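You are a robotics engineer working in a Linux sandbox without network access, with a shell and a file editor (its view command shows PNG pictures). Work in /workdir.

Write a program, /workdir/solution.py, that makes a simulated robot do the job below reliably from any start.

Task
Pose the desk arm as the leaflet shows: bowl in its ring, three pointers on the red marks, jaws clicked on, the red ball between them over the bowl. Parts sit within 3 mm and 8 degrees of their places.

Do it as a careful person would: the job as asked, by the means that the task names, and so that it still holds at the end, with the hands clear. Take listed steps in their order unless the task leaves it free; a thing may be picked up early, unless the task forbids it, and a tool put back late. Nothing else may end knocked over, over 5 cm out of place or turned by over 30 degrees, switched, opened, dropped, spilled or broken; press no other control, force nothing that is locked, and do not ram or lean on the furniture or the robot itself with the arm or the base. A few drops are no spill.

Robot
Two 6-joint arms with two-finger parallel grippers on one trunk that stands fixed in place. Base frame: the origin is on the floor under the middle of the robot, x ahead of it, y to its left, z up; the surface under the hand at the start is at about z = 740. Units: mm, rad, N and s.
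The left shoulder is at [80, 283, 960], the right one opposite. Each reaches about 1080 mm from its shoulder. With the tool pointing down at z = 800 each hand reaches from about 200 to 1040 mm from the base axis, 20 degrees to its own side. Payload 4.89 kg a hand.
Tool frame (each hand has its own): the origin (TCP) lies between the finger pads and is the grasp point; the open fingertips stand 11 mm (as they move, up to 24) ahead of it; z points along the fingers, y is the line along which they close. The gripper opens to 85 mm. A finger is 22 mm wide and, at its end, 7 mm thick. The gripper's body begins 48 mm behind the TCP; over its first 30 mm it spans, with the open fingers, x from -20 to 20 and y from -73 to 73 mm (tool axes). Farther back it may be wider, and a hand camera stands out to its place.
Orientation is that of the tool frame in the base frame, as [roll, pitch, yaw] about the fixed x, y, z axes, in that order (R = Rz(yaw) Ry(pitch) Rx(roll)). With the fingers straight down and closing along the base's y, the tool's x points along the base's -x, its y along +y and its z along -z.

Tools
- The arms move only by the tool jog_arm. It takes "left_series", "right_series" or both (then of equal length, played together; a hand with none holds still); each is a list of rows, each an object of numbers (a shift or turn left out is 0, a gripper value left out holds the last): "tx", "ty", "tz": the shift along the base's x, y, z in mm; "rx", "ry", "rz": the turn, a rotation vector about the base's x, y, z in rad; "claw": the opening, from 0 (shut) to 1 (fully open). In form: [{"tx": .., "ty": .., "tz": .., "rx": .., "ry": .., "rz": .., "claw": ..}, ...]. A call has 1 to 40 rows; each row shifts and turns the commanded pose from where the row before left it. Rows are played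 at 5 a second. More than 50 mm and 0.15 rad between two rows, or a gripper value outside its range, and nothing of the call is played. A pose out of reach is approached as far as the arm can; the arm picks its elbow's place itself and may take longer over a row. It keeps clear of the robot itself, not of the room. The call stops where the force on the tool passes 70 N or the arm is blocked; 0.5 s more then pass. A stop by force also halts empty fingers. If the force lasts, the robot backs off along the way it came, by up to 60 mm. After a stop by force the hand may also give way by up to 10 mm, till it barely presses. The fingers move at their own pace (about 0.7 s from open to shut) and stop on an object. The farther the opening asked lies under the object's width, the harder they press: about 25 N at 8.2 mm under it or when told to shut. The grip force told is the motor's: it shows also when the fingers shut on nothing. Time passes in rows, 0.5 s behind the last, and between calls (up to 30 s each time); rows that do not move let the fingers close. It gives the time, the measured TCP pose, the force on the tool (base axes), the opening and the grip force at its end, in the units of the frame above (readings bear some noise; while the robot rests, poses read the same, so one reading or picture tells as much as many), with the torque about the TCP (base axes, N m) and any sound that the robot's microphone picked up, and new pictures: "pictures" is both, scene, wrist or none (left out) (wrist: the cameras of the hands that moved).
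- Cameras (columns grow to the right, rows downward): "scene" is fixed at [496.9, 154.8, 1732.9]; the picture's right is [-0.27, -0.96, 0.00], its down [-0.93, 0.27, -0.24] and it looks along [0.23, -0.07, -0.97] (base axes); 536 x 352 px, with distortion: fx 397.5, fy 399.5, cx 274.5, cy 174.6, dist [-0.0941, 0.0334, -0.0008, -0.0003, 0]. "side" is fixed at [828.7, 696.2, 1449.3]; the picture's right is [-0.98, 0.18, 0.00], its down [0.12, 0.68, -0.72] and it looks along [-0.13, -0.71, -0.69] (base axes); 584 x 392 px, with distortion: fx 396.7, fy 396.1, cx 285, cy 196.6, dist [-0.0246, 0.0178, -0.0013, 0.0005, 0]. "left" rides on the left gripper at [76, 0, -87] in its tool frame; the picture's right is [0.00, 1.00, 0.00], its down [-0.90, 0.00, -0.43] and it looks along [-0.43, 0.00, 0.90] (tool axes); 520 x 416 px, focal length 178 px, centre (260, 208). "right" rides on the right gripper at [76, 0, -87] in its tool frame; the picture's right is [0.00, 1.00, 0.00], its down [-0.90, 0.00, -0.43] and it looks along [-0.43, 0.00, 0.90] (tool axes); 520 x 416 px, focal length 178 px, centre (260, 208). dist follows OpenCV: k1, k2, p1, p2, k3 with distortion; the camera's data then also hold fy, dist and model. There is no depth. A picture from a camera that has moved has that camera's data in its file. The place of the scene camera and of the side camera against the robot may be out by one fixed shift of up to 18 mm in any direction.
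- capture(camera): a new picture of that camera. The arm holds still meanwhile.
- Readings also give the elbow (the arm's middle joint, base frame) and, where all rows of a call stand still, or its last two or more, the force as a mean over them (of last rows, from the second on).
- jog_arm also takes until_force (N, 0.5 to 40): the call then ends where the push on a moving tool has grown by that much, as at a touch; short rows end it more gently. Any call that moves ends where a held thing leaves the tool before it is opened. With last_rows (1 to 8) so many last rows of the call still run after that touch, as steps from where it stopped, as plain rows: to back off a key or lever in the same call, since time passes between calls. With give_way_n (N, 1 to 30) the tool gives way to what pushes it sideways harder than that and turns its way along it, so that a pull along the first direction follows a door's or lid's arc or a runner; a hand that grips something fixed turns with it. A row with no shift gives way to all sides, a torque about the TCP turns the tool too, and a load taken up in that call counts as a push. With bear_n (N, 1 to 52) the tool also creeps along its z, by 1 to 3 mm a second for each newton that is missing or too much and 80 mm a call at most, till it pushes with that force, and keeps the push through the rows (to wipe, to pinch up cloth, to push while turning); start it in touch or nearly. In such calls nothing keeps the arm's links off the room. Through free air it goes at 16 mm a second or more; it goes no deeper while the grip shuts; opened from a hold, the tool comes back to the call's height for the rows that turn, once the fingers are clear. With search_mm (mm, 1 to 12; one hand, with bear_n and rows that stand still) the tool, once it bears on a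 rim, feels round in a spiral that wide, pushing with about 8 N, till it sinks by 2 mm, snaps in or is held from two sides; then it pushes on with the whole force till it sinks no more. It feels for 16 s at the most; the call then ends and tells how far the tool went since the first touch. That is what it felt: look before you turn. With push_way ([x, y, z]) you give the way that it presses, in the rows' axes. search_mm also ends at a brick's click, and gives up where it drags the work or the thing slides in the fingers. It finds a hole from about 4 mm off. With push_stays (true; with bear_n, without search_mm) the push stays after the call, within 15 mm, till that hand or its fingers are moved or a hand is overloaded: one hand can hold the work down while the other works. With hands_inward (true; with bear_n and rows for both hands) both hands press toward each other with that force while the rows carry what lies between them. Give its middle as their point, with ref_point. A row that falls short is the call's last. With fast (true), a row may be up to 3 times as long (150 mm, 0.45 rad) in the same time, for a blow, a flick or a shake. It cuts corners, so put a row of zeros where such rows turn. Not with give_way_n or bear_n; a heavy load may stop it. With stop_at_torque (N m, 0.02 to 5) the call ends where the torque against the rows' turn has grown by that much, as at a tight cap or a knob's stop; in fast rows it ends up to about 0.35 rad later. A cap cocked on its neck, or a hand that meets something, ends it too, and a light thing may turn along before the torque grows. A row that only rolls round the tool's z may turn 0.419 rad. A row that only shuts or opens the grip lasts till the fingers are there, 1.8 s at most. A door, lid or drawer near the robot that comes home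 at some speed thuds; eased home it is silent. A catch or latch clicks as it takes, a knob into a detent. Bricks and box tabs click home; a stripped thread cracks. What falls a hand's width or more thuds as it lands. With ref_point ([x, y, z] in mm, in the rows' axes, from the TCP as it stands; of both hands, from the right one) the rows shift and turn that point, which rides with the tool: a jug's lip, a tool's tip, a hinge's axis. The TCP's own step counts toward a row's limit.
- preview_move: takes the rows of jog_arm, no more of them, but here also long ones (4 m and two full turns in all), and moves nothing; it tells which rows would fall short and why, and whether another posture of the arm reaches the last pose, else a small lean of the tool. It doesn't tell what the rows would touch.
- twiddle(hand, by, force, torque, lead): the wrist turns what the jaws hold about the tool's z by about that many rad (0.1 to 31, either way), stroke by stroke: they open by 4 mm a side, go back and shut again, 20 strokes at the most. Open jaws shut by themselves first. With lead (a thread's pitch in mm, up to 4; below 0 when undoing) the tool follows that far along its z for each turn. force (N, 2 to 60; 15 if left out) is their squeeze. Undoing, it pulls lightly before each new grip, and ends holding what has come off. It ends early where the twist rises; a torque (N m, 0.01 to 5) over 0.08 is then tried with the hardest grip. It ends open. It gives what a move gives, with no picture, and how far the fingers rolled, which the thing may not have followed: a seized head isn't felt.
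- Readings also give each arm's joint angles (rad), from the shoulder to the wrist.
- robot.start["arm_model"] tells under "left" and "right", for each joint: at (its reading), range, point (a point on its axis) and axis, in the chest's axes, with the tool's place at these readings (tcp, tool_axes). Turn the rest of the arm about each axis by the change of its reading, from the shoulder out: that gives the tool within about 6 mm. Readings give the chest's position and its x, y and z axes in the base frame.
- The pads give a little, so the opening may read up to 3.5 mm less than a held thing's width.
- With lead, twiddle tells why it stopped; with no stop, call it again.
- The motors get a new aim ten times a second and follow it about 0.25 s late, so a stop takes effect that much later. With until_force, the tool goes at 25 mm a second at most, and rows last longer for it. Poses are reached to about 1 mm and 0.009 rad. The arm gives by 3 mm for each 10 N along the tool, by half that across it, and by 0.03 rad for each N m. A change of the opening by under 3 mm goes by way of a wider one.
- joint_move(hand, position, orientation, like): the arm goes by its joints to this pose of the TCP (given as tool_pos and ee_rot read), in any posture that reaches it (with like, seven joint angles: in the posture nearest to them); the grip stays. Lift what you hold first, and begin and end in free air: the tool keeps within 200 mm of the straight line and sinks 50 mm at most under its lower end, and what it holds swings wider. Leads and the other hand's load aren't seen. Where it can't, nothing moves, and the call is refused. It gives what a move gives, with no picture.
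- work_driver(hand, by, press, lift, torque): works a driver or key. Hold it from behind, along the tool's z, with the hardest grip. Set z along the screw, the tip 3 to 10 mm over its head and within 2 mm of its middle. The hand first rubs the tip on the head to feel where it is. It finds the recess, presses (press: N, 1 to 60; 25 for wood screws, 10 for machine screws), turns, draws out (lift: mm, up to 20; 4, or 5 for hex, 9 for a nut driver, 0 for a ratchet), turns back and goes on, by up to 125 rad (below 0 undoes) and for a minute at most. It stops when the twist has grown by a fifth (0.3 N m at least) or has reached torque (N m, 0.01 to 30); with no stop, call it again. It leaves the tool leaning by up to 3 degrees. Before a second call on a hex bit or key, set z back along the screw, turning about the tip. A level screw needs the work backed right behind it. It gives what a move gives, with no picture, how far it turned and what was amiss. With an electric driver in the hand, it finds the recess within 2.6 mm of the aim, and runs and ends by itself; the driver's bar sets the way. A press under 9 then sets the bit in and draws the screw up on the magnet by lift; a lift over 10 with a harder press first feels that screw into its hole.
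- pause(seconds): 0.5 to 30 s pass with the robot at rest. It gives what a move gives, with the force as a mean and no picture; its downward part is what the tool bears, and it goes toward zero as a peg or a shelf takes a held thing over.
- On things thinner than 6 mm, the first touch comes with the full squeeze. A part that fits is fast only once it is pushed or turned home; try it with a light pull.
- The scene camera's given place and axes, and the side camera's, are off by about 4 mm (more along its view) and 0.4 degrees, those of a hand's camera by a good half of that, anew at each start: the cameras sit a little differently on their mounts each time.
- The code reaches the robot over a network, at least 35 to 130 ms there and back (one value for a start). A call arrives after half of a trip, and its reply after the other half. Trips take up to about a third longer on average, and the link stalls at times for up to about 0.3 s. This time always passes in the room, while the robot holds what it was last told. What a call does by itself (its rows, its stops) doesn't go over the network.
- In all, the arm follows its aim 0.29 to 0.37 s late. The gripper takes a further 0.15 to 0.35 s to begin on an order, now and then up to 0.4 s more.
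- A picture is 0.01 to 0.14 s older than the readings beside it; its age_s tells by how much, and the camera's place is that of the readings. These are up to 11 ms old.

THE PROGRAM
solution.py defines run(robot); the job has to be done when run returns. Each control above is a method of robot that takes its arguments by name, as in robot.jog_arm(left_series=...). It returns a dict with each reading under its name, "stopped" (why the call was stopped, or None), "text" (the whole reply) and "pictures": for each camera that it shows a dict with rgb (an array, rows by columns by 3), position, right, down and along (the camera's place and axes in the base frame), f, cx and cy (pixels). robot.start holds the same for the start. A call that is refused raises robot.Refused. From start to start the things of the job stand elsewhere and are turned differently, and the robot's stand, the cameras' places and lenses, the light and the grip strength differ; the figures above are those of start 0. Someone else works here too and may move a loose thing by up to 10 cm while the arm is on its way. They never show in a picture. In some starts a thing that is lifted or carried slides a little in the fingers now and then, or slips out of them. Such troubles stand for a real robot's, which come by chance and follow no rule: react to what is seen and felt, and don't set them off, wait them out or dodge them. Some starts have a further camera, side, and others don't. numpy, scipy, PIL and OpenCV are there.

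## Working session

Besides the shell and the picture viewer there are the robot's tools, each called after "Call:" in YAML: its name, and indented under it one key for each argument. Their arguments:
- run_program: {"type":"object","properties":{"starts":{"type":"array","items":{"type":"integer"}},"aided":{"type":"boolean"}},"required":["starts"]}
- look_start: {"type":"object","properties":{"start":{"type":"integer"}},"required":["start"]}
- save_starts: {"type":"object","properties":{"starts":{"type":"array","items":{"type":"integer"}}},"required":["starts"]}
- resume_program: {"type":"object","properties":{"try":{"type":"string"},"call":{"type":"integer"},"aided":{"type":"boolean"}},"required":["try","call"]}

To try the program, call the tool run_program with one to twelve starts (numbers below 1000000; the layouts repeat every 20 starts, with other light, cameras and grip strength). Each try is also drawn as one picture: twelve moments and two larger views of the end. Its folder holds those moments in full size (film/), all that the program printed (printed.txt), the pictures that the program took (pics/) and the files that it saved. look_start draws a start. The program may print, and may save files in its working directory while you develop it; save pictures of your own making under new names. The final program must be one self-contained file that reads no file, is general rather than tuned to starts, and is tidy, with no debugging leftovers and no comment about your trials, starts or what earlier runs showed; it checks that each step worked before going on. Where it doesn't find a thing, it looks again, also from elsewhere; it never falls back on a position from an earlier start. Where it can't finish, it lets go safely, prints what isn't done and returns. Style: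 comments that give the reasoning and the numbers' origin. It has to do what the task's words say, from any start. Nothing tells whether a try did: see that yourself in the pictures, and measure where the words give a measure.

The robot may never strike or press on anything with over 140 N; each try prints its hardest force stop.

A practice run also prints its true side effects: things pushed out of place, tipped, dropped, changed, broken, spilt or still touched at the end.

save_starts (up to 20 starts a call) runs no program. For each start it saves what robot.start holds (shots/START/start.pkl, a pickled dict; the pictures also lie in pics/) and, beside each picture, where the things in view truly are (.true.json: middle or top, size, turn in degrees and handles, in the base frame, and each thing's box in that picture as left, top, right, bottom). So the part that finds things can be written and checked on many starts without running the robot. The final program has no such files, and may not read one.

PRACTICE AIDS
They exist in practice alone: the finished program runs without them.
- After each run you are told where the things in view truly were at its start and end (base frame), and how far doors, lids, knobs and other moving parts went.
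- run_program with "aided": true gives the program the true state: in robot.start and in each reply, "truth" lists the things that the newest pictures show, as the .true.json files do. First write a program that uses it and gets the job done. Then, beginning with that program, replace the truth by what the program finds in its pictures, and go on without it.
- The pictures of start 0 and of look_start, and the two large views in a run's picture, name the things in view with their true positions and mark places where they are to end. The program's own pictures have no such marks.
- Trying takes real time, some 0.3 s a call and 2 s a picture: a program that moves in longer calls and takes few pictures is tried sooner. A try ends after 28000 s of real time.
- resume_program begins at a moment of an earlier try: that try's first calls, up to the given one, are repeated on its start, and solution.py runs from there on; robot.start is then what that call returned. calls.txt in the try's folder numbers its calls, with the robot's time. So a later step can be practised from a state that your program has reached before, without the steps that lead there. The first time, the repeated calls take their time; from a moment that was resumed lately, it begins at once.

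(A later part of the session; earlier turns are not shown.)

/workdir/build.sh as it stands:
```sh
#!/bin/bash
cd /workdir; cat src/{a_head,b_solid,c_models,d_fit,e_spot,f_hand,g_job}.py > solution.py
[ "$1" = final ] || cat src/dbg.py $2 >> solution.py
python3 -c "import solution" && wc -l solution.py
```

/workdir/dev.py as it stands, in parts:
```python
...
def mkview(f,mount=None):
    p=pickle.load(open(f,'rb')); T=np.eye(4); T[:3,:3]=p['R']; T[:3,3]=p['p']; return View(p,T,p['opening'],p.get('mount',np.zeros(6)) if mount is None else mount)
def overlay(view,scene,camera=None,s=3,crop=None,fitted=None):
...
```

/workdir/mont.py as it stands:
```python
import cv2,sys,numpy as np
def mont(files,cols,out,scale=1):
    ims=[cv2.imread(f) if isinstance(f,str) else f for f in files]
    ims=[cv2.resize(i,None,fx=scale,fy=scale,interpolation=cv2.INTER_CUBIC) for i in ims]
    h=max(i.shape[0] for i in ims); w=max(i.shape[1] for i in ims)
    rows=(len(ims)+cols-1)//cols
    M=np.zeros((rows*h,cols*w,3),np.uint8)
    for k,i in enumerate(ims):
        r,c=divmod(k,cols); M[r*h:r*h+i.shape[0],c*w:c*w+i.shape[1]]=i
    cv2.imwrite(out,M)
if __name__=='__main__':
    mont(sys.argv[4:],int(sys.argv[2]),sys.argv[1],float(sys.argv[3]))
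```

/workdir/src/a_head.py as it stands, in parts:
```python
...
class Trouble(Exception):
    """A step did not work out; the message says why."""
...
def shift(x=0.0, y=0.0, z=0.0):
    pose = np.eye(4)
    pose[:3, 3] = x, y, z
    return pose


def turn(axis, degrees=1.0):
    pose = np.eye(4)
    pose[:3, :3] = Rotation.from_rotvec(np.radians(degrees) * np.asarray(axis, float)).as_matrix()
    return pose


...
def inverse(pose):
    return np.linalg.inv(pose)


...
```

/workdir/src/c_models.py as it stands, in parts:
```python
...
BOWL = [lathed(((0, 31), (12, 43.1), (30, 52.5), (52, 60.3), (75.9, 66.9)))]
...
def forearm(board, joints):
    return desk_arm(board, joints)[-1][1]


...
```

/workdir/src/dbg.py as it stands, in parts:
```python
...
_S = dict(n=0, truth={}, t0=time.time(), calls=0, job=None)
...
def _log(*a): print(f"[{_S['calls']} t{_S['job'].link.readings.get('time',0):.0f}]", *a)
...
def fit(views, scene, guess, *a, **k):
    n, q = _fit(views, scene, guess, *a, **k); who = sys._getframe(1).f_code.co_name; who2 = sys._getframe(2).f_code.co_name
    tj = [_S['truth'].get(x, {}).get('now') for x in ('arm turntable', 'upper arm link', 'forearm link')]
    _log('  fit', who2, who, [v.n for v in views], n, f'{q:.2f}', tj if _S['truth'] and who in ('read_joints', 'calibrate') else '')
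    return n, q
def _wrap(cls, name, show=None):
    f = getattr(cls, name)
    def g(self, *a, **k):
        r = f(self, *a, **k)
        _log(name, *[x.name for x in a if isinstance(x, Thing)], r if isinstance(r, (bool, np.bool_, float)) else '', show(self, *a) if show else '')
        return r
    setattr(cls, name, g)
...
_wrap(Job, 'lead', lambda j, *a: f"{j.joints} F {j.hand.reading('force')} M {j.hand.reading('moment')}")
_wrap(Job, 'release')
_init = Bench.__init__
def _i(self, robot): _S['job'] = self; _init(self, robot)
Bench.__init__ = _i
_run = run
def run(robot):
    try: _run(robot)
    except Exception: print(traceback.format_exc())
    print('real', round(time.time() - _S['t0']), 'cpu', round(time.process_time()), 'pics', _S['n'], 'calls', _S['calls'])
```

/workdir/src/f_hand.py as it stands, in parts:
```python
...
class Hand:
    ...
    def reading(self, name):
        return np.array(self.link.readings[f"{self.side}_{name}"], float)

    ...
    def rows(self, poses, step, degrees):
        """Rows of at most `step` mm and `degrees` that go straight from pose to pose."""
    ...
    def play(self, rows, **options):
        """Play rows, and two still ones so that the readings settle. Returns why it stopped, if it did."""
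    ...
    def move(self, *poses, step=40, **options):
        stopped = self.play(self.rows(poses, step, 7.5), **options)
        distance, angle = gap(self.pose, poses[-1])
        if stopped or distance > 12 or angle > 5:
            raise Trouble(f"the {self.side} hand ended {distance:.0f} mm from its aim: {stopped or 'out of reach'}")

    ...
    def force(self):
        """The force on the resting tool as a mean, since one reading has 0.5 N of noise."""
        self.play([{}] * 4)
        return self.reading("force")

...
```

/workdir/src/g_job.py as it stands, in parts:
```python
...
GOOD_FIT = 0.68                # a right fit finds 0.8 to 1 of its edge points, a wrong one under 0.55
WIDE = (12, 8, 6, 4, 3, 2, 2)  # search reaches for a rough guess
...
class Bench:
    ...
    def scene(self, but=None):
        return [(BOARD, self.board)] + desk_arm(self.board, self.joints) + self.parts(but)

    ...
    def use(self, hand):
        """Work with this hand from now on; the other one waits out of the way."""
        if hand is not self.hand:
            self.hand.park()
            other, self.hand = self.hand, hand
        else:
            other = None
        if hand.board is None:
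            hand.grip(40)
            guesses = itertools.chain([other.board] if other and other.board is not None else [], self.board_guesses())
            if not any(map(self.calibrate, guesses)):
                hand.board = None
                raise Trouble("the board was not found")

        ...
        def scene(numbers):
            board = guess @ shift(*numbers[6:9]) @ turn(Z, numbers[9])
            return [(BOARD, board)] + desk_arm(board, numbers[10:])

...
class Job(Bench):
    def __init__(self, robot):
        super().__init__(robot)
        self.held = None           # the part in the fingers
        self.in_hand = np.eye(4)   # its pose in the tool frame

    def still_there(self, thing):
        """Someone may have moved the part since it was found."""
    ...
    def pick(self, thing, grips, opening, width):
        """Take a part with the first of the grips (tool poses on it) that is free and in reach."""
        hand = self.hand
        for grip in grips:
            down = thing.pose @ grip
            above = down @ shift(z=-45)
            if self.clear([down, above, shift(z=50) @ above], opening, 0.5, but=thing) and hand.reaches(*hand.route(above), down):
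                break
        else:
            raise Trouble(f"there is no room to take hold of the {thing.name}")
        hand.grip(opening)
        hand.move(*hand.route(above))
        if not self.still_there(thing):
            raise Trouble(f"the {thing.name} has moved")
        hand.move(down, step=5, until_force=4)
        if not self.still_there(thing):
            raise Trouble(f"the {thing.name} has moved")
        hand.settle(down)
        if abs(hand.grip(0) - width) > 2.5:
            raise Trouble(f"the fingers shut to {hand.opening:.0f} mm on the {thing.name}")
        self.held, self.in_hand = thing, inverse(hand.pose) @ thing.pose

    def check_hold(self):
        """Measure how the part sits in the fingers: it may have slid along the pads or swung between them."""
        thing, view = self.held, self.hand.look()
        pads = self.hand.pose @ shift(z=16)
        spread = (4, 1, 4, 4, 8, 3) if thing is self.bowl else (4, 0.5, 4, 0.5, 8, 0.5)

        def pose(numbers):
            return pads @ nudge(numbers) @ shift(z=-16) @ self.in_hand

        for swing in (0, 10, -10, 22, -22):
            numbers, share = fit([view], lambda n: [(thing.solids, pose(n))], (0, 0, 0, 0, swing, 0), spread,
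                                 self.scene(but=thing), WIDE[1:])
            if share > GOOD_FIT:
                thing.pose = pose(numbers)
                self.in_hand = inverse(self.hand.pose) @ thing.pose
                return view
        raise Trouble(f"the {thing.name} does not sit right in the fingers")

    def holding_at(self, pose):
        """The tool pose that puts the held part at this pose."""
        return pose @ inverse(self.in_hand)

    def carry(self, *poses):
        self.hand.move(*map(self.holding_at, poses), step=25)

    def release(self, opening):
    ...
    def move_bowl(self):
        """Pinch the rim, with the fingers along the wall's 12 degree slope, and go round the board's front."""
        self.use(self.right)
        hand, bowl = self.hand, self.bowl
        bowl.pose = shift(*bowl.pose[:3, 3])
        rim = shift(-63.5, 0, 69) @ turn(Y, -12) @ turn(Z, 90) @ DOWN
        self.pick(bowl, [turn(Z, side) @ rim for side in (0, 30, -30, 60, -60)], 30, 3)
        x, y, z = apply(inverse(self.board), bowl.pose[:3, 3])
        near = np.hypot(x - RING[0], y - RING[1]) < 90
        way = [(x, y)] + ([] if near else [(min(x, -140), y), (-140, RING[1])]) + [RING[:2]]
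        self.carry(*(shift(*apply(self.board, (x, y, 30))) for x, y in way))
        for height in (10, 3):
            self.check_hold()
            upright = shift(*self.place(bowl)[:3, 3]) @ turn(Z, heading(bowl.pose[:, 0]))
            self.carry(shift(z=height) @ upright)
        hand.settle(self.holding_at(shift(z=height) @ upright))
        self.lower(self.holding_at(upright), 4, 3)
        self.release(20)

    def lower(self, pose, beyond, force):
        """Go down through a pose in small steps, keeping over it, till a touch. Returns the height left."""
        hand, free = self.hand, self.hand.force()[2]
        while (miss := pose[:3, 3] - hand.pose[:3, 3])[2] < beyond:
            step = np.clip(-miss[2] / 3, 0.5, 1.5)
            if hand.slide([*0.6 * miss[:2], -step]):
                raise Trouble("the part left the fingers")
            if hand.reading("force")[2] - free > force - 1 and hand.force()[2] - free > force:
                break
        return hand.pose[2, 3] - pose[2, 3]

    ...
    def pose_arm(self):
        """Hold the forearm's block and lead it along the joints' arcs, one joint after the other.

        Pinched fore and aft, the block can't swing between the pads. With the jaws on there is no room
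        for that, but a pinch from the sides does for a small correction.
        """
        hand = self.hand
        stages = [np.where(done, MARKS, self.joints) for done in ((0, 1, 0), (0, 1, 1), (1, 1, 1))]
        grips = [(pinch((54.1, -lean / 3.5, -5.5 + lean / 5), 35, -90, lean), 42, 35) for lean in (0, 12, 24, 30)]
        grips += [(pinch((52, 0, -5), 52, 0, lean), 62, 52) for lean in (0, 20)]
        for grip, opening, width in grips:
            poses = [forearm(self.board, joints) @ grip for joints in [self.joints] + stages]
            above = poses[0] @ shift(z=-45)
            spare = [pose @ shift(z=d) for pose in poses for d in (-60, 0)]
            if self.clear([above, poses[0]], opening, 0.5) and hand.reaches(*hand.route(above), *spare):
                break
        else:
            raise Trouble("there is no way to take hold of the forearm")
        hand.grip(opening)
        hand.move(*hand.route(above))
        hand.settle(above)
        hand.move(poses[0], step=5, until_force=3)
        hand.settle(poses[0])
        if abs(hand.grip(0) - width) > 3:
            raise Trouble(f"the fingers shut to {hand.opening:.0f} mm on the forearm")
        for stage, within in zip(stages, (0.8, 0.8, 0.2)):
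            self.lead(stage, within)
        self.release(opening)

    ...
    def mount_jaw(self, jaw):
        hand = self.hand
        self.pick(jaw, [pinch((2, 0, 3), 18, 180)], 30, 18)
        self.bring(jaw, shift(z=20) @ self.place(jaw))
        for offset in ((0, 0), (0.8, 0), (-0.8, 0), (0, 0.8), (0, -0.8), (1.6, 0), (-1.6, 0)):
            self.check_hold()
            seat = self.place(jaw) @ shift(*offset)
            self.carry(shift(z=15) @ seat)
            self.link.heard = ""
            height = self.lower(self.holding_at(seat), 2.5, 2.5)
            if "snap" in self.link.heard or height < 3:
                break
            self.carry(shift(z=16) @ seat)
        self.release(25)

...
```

View /workdir/runs/009_start7/film.png

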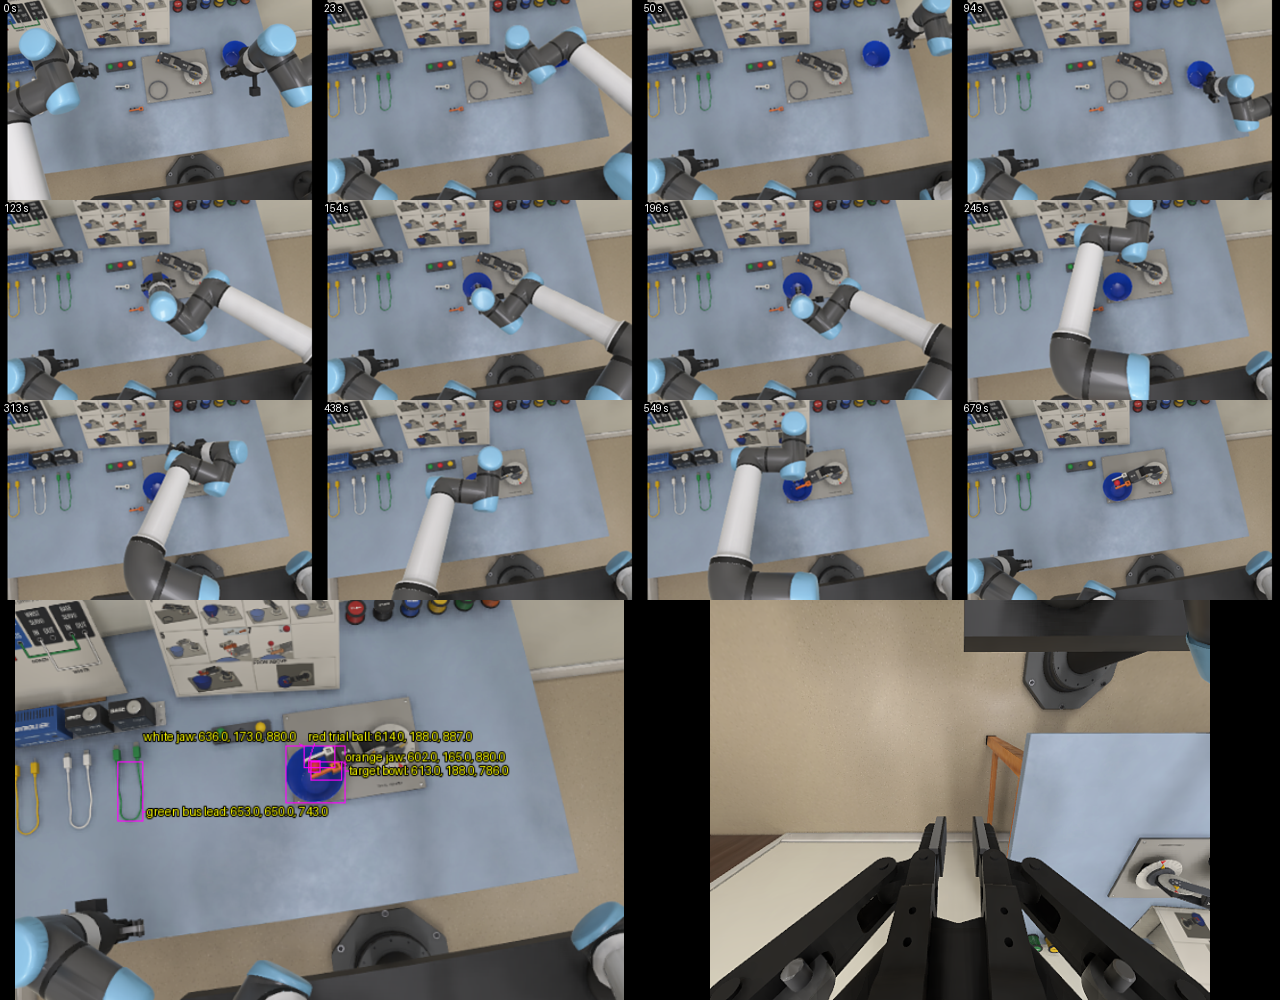

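```bash
cd /workdir; head -75 runs/009_start7/printed.txt | cut -c1-210
```

```text
[5 t8]   fit use board_guesses [0] [-0.22 -1.    0.09] 0.95 
[20 t36]   fit g calibrate [1, 2, 3, 4, 5] [  0.87  -0.22   0.63  -0.12  -0.12  -0.15   1.63  -1.18   0.73   0.03 -30.01   0.24   0.6 ] 0.94 [-30.0, -0.0, 0.0]
[20 t36] calibrate True [665.41  -4.17 740.73] rpy [0.  0.  0.1]
[29 t50]   fit examine fit_thing [7, 8] [-4.73  0.13  0.31 -0.18  0.35 -0.  ] 0.96 
[29 t50] examine bowl True [ 719.89 -207.17  740.31] rpy [-0.2  0.3 -0. ] | rel [ 105.45 -395.22   -8.41] rpy [-0.2  0.3 -0.1]
[33 t60]   fit still_there fit_thing [9] [ 0.26 -0.01  0.05 -0.   -0.01  0.02] 0.91 
[35 t63]   fit still_there fit_thing [10] [ 0.28  0.05  0.31  0.02 -0.05  0.12] 0.88 
[38 t68] pick bowl  [ -0.33 -45.62  83.37] rpy [-180.   -13.   -90.2] op 3.4
[39 t71]     jog_arm stopped in row 13 (right hand): the held thing left the tool; the commanded pose is now the measured one []
Trouble: the right hand ended 388 mm from its aim: stopped in row 13 (right hand): the held thing left the tool; the commanded pose is now the measured one
[47 t85]   fit examine fit_thing [11, 12] [ 1.2   1.12 -0.09 -0.1   0.11  0.  ] 0.03 
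[47 t85]   fit examine fit_thing [11, 12] [ 2.93  1.05  0.79  0.42 -0.08  0.  ] 1.00 
[47 t85] examine bowl True [ 616.82 -207.12  740.79] rpy [ 0.4 -0.1 -0. ] | rel [   2.38 -394.95   -7.94] rpy [ 0.4 -0.1 -0.1]
[51 t94]   fit still_there fit_thing [13] [-0.34 -0.22 -0.17  0.    0.01 -0.02] 0.87 
[53 t98]   fit still_there fit_thing [14] [-0.38 -0.3   0.13  0.02 -0.04  0.14] 0.87 
[59 t106] pick bowl  [  0.85 -45.4   82.74] rpy [179.9 -12.8 -90. ] op 3.4
[61 t112]   fit g check_hold [15] [0.4  2.08 1.02 2.14 2.24 0.14] 0.68 
[61 t112]   fit g check_hold [15] [0.3  1.97 0.63 1.86 2.48 0.31] 0.68 
[61 t112] check_hold  [  4.26 -45.56  81.75] rpy [177.4 -10.9 -89.2] op 2.8
[63 t114]   fit g check_hold [16] [-1.23  0.65  3.13  2.76 -0.53  0.94] 0.63 
[63 t114]   fit g check_hold [16] [-0.04  0.44 -4.75 -0.1   2.45  0.74] 0.56 
[63 t114]   fit g check_hold [16] [-0.07  0.92  1.84  3.3  -6.44 -0.88] 0.47 
[63 t114]   fit g check_hold [16] [-0.26  0.09 -1.22  0.48 20.06 -0.28] 0.33 
[63 t114]   fit g check_hold [16] [ -3.73   1.33   4.24   3.86 -16.33  -0.98] 0.44 
Trouble: the bowl does not sit right in the fingers
[71 t128]   fit examine fit_thing [17, 18] [ 1.97 -5.81 -2.73 -5.8  -1.4  -0.  ] 0.36 
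[71 t128]   fit examine fit_thing [17, 18] [ 0.48 -0.05  8.25 -0.39  0.69 -0.  ] 0.97 
[71 t128] examine bowl True [613.06 191.34 748.25] rpy [-0.4  0.7 -0. ] | rel [-0.53  3.52 -0.48] rpy [-0.4  0.7 -0.1]
[75 t138]   fit still_there fit_thing [19] [ 0.47  0.16  0.08 -0.01 -0.01  0.  ] 0.89 
[77 t141]   fit still_there fit_thing [20] [ 0.5   0.22  0.34 -0.01 -0.04 -0.03] 0.85 
[83 t149] pick bowl  [  0.64 -45.57  83.53] rpy [179.8 -12.8 -89.8] op 3.2
[85 t151]   fit g check_hold [21] [0.36 1.99 1.43 2.2  1.92 0.28] 0.74 
[85 t151] check_hold  [  3.46 -46.13  83.11] rpy [177.9 -10.6 -89.1] op 2.6
[87 t152]   fit g check_hold [22] [-0.23  0.38  1.63  1.48 -0.17  0.47] 0.65 
[87 t152]   fit g check_hold [22] [ 0.62  0.05 -3.51  0.15  3.86  0.76] 0.47 
[87 t152]   fit g check_hold [22] [-0.82  1.25  0.5   2.68 -8.95  0.97] 0.42 
[87 t152]   fit g check_hold [22] [ 0.02  0.34  0.03  1.32 20.17 -0.6 ] 0.39 
[87 t152]   fit g check_hold [22] [ -2.88   1.11   2.38   3.44 -18.7   -1.25] 0.43 
Trouble: the bowl does not sit right in the fingers
[95 t166]   fit examine fit_thing [23, 24] [ 1.4  -7.72 -3.13 -5.87 -0.55 -0.  ] 0.36 
[95 t166]   fit examine fit_thing [23, 24] [-2.07  0.72  8.28 -0.23  0.35 -0.  ] 0.99 
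[95 t166] examine bowl True [614.53 189.38 748.28] rpy [-0.2  0.4 -0. ] | rel [ 0.93  1.56 -0.45] rpy [-0.2  0.4 -0.1]
[99 t176]   fit still_there fit_thing [25] [ 0.1  -0.27  0.08  0.   -0.01  0.05] 0.91 
[101 t179]   fit still_there fit_thing [26] [ 0.15 -0.16  0.38 -0.01 -0.05  0.07] 0.85 
[107 t188] pick bowl  [  0.33 -44.88  84.56] rpy [179.8 -13.  -90. ] op 3.3
[109 t189]   fit g check_hold [27] [ 0.71  0.41 -2.74 -2.35  0.11 -0.63] 0.90 
[109 t189] check_hold  [  0.68 -41.63  83.61] rpy [179.7 -15.3 -90.6] op 3.0
[111 t191]   fit g check_hold [28] [ 0.66  0.17  0.49  0.09 -0.02 -0.82] 0.83 
[111 t191] check_hold  [  0.72 -41.57  84.03] rpy [179.8 -15.2 -91.5] op 3.0
[130 t218] lower -0.6940371426226193 [-0.62  0.02 -0.69] F [-0.6  1.   2.5]
[132 t222] release  
[138 t233]   fit examine fit_thing [29, 30] [ 0.6   0.75  0.07 -0.22  0.45 -0.  ] 0.99 
[138 t233] examine bowl True [613.9  188.46 748.4 ] rpy [-0.3  0.2  1.4] | rel [ 0.3   0.64 -0.33] rpy [-0.3  0.2  1.3]
[155 t267]   fit g calibrate [31, 32, 33, 34, 35] [  1.02   3.71   2.37   0.02   0.    -0.18  -0.89  -1.04  -1.25  -0.14 -30.08   0.27   0.75] 0.91 [-30.0, -0.0, 0.0]
[155 t267] calibrate True [664.52  -5.21 739.48] rpy [ 0.  0. -0.]
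[161 t280]   fit measure_joints read_joints [36, 37] [-30.09   0.12   0.41] 0.83 [-30.0, -0.0, 0.0]
[174 t303]   fit lead read_joints [38] [-30.13  15.04  -1.12] 0.88 [-30.1, 15.4, -0.6]
[176 t306]   fit lead read_joints [39] [-30.11  30.72  -0.84] 0.85 [-29.9, 30.7, -0.8]
[178 t309]   fit lead read_joints [40] [-30.08  43.59  -1.49] 0.78 [-29.9, 43.9, -0.8]
[180 t311]   fit lead read_joints [41] [-30.01  44.42  -0.75] 0.79 [-29.9, 44.5, -0.8]
[182 t313]   fit lead read_joints [42] [-30.23  44.48  -0.93] 0.77 [-30.2, 44.7, -0.7]
[184 t314]   fit lead read_joints [43] [-30.2   44.69  -0.62] 0.81 [-30.1, 44.8, -0.5]
[186 t316]   fit lead read_joints [44] [-30.1   44.89  -0.24] 0.79 [-29.9, 44.9, -0.3]
[186 t316] lead  [-30.1   44.89  -0.24] F [  2.   -1.1 -13.4] M [ 0.75 -0.37  0.03]
[188 t319]   fit lead read_joints [45] [-30.36  45.03  14.87] 0.84 [-30.2, 44.9, 14.5]
[190 t323]   fit lead read_joints [46] [-30.23  44.89  30.4 ] 0.87 [-30.1, 44.9, 30.3]
[192 t326]   fit lead read_joints [47] [-30.04  44.81  44.63] 0.83 [-29.9, 44.9, 44.4]
[192 t326] lead  [-30.04  44.81  44.63] F [ 0.   2.6 -4.8] M [ 0.74 -0.32 -0.2 ]
[194 t329]   fit lead read_joints [48] [-13.93  44.99  45.12] 0.80 [-13.8, 44.9, 44.7]
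[196 t332]   fit lead read_joints [49] [ 2.41 44.99 45.35] 0.82 [2.6, 44.9, 44.9]
[198 t335]   fit lead read_joints [50] [14.79 45.12 45.61] 0.84 [14.8, 45.0, 45.0]
[200 t337]   fit lead read_joints [51] [14.94 45.19 45.46] 0.85 [15.1, 45.1, 44.9]
[202 t339]   fit lead read_joints [52] [15.07 45.28 45.36] 0.86 [15.1, 45.2, 44.9]
[204 t341]   fit lead read_joints [53] [14.98 45.31 45.4 ] 0.86 [15.1, 45.2, 44.9]
[206 t343]   fit lead read_joints [54] [14.94 45.24 45.36] 0.85 [15.0, 45.2, 44.9]
```

```bash
cd /workdir; sed -n 76,112p runs/009_start7/printed.txt | cut -c1-210; cat > t16.py <<'EOF'
exec(open('dev.py').read())
ims=[]
for n,t,r in ((15,[4.26,-45.56,81.75],[177.4,-10.9,-89.2]),(16,[4.26,-45.56,81.75],[177.4,-10.9,-89.2]),(21,[3.46,-46.13,83.11],[177.9,-10.6,-89.1]),(22,[3.46,-46.13,83.11],[177.9,-10.6,-89.1]),(27,[.68,-41.63,83.61],[179.7,-15.3,-90.6]),(28,[.72,-41.57,84.03],[179.8,-15.2,-91.5])):
    v=mkview(f'runs/009_start7/v{n:03d}.pkl'); H=shift(*t); H[:3,:3]=Rotation.from_euler('xyz',r,True).as_matrix()
    ims.append(overlay(v,[(BOWL,v.tool@H)],s=2,crop=(20,60,340,380)))
mont(ims,3,'v/m.png')
EOF
python3 t16.py
```

```text
[208 t344]   fit lead read_joints [55] [14.98 45.37 45.46] 0.86 [15.1, 45.2, 44.9]
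[210 t346]   fit lead read_joints [56] [14.98 45.36 45.51] 0.85 [15.1, 45.2, 44.9]
[210 t346] lead  [14.98 45.36 45.51] F [ 1.4 -4.2 -4.1] M [ 0.05 -0.01  0.12]
[212 t351] release  
[218 t359]   fit measure_joints read_joints [57, 58] [15.09 45.38 44.74] 0.82 [15.1, 45.2, 44.9]
[227 t383]   fit examine fit_thing [60, 61] [ 0.28 -0.27 -0.96 -0.5   0.01  1.32] 0.95 
[227 t383] examine orange jaw True [534.86 280.09 739.04] rpy [-0.5  0.  91.3] | rel [ 151.26   31.98 -136.68] rpy [ -0.7   0.6 -13.8]
[232 t395]   fit still_there fit_thing [62] [ 0.24 -0.15  0.02  0.   -0.    0.19] 0.96 
[234 t398]   fit still_there fit_thing [63] [ 0.13 -0.09  0.04  0.   -0.    0.02] 0.90 
[240 t407] pick orange jaw  [-1.25 -0.58 27.46] rpy [179.9   0.1  -0.2] op 18.0
[242 t411]   fit g check_hold [64] [ 0.65  0.31 -0.91  0.06  0.02 -0.03] 0.91 
[242 t411] check_hold  [-0.6  -0.28 26.55] rpy [180.    0.1  -0.2] op 18.0
[258 t434]     jog_arm None ['heard: snap']
[265 t445] lower -1.172594756386502 [ 0.03  0.2  -1.17] F [-2.2  3.1  2.9]
[267 t449] release  
[273 t456]   fit examine fit_thing [65, 66] [ 0.3   0.53  0.78  1.16  1.04 -0.48] 0.85 
[273 t456] examine orange jaw True [604.91 141.24 873.64] rpy [  1.2   0.4 104.7] | rel [ 0.49  0.46 -0.39] rpy [ 1.2  1.  -0.4]
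[282 t474]   fit examine fit_thing [68, 69] [ 0.35 -0.55 -0.25 -1.38 -0.01 -1.75] 0.93 
[282 t474] examine white jaw True [653.67 334.09 739.75] rpy [-1.4 -0.  82.3] | rel [ 172.51  -58.79 -136.21] rpy [ -1.6   0.6 -22.8]
[286 t481]   fit still_there fit_thing [70] [ 0.45 -0.31 -0.04  0.    0.    0.17] 0.96 
[288 t484]   fit still_there fit_thing [71] [ 0.31 -0.46 -0.02 -0.    0.    0.  ] 0.93 
[292 t490] pick white jaw  [-2.2   0.33 27.17] rpy [179.8   0.3   0.1] op 18.0
[294 t495]   fit g check_hold [72] [ 0.81 -0.1  -0.03 -0.03  0.97  0.13] 0.87 
[294 t495] check_hold  [-1.2   0.23 27.17] rpy [179.8   1.2   0.2] op 18.0
[318 t530]     jog_arm None ['heard: snap']
[322 t537] lower -1.9820248964533675 [ 0.13  0.24 -1.98] F [-1.5 10.1  4. ]
[324 t541] release  
[330 t549]   fit examine fit_thing [73, 74] [-0.69  0.52  0.22 -0.25  1.91  0.07] 0.94 
[330 t549] examine white jaw True [642.03 150.3  872.25] rpy [ -0.4   1.1 105.3] | rel [-0.43  0.26 -1.77] rpy [-0.4  1.7  0.2]
[336 t558]   fit measure_joints read_joints [75, 76] [15.13 45.63 46.69] 0.80 [15.2, 45.5, 46.7]
[351 t586] lead  [15.13 45.63 46.69] F [-0.7 -0.1  0.6] M [ 0.    0.23 -0.18]
[353 t587]   fit lead read_joints [77] [15.24 45.65 46.98] 0.72 [15.2, 45.5, 46.6]
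[355 t589]   fit lead read_joints [78] [15.37 45.76 46.9 ] 0.73 [15.2, 45.5, 46.3]
[357 t590]   fit lead read_joints [79] [15.16 45.54 46.31] 0.75 [15.2, 45.4, 45.9]
[359 t592]   fit lead read_joints [80] [15.16 45.28 45.97] 0.78 [15.1, 45.2, 45.7]
[361 t594]   fit lead read_joints [81] [15.06 45.07 45.23] 0.77 [15.1, 45.1, 45.4]
[361 t594] lead  [15.06 45.07 45.23] F [ 3.9 -8.   0.7] M [-0.15 -0.31  0.06]
```

View /workdir/v/m.png

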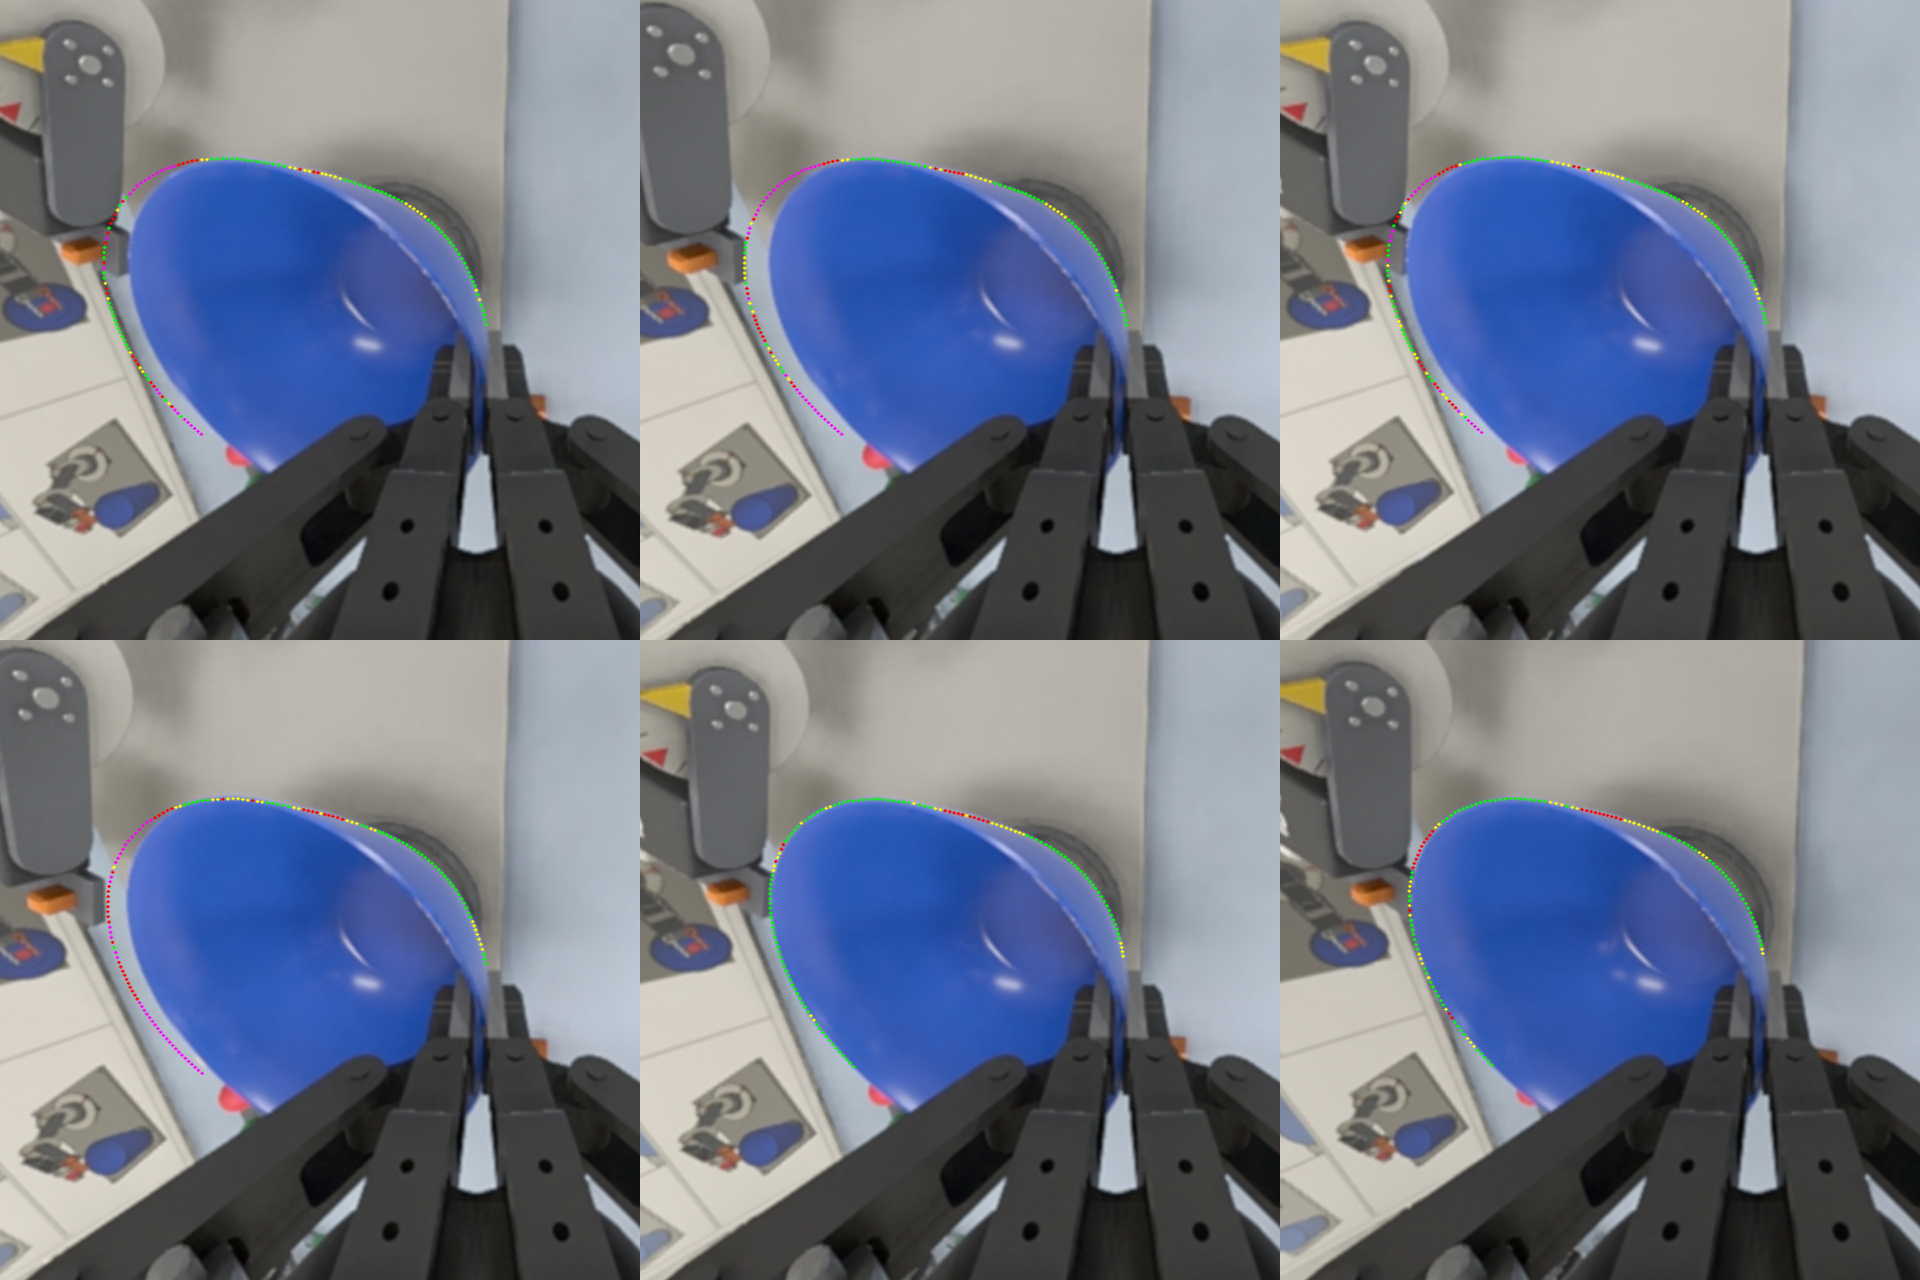

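```bash
cd /workdir; python3 - <<'EOF'
p='/workdir/src/g_job.py'; s=open(p).read()
a=s.index("        for swing in (0, 10"); b=s.index("    def holding_at")
s=s[:a]+'''        share, numbers = 0, None
        for sag, swing in ((0, 0), (-4, 0), (4, 0), (0, 10), (0, -10), (0, 22), (0, -22)):
            trial = fit([view], lambda n: [(thing.solids, pose(n))], (0, 0, 0, sag * (thing is self.bowl), swing, 0),
                        spread, self.scene(but=thing), WIDE[1:])
            if trial[1] > share:
                numbers, share = trial
            if share > 0.82:
                break
        if share < GOOD_FIT:
            raise Trouble(f"the {thing.name} does not sit right in the fingers")
        thing.pose = pose(numbers)
        self.in_hand = inverse(self.hand.pose) @ thing.pose

'''+s[b:]
s=s.replace('''        self.in_hand = np.eye(4)   # its pose in the tool frame
''','''        self.in_hand = np.eye(4)   # its pose in the tool frame
        self.trail = []            # the tool poses by which it has come
''')
s=s.replace('''        self.held, self.in_hand = thing, inverse(hand.pose) @ thing.pose
''','''        self.held, self.in_hand, self.trail = thing, inverse(hand.pose) @ thing.pose, [hand.pose]
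''')
s=s.replace('''        self.hand.move(*map(self.holding_at, poses), step=25)
''','''        way = [self.holding_at(pose) for pose in poses]
        self.hand.move(*way, step=25)
        self.trail += way
''')
s=s.replace("12 degree slope","15 degree slope").replace("turn(Y, -12) @ turn(Z, 90)","turn(Y, -15) @ turn(Z, 90)")
s=s.replace('''            if hand.reading("force")[2] - free > force - 1 and hand.force()[2] - free > force:
''','''            if "snap" in self.link.heard or hand.reading("force")[2] - free > force - 1 and hand.force()[2] - free > force:
''').replace('''        hand, free = self.hand, self.hand.force()[2]
''','''        hand, free, self.link.heard = self.hand, self.hand.force()[2], ""
''').replace('''            self.link.heard = ""
            height''','''            height''')
s=s.replace('''        hand = self.hand
        self.held = None
''','''        hand = self.hand
        if self.held and hand.opening > 1.5 and len(self.trail) > 1:
            hand.play(hand.rows(self.trail[:0:-1], 25, 7.5)) or hand.play(hand.rows(self.trail[:1], 3, 7.5), until_force=3)
        if self.held:
            self.held.pose, self.held = hand.pose @ self.in_hand, None
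''')
s=s.replace("(0.8, 0.8, 0.2)","(1, 1, 0.35)")
open(p,'w').write(s)
p='/workdir/src/dbg.py'; s=open(p).read()
s=s.replace("_wrap(Job, 'release')","""_wrap(Job, 'release')
_slide = Hand.slide
def _sl(self, way, **k):
    r = _slide(self, way, **k); f = sys._getframe(1)
    if f.f_code.co_name == 'lower' and _S['job'].held.name.endswith('jaw'):
        F = forearm(_S['job'].board, _S['job'].joints)[:3, :3].T
        _log('      ', F @ (self.pose[:3, 3] - f.f_locals['pose'][:3, 3]), F @ self.reading('force'))
    return r
Hand.slide = _sl""")
open(p,'w').write(s)
EOF
./build.sh
```

```text
1027 solution.py
```

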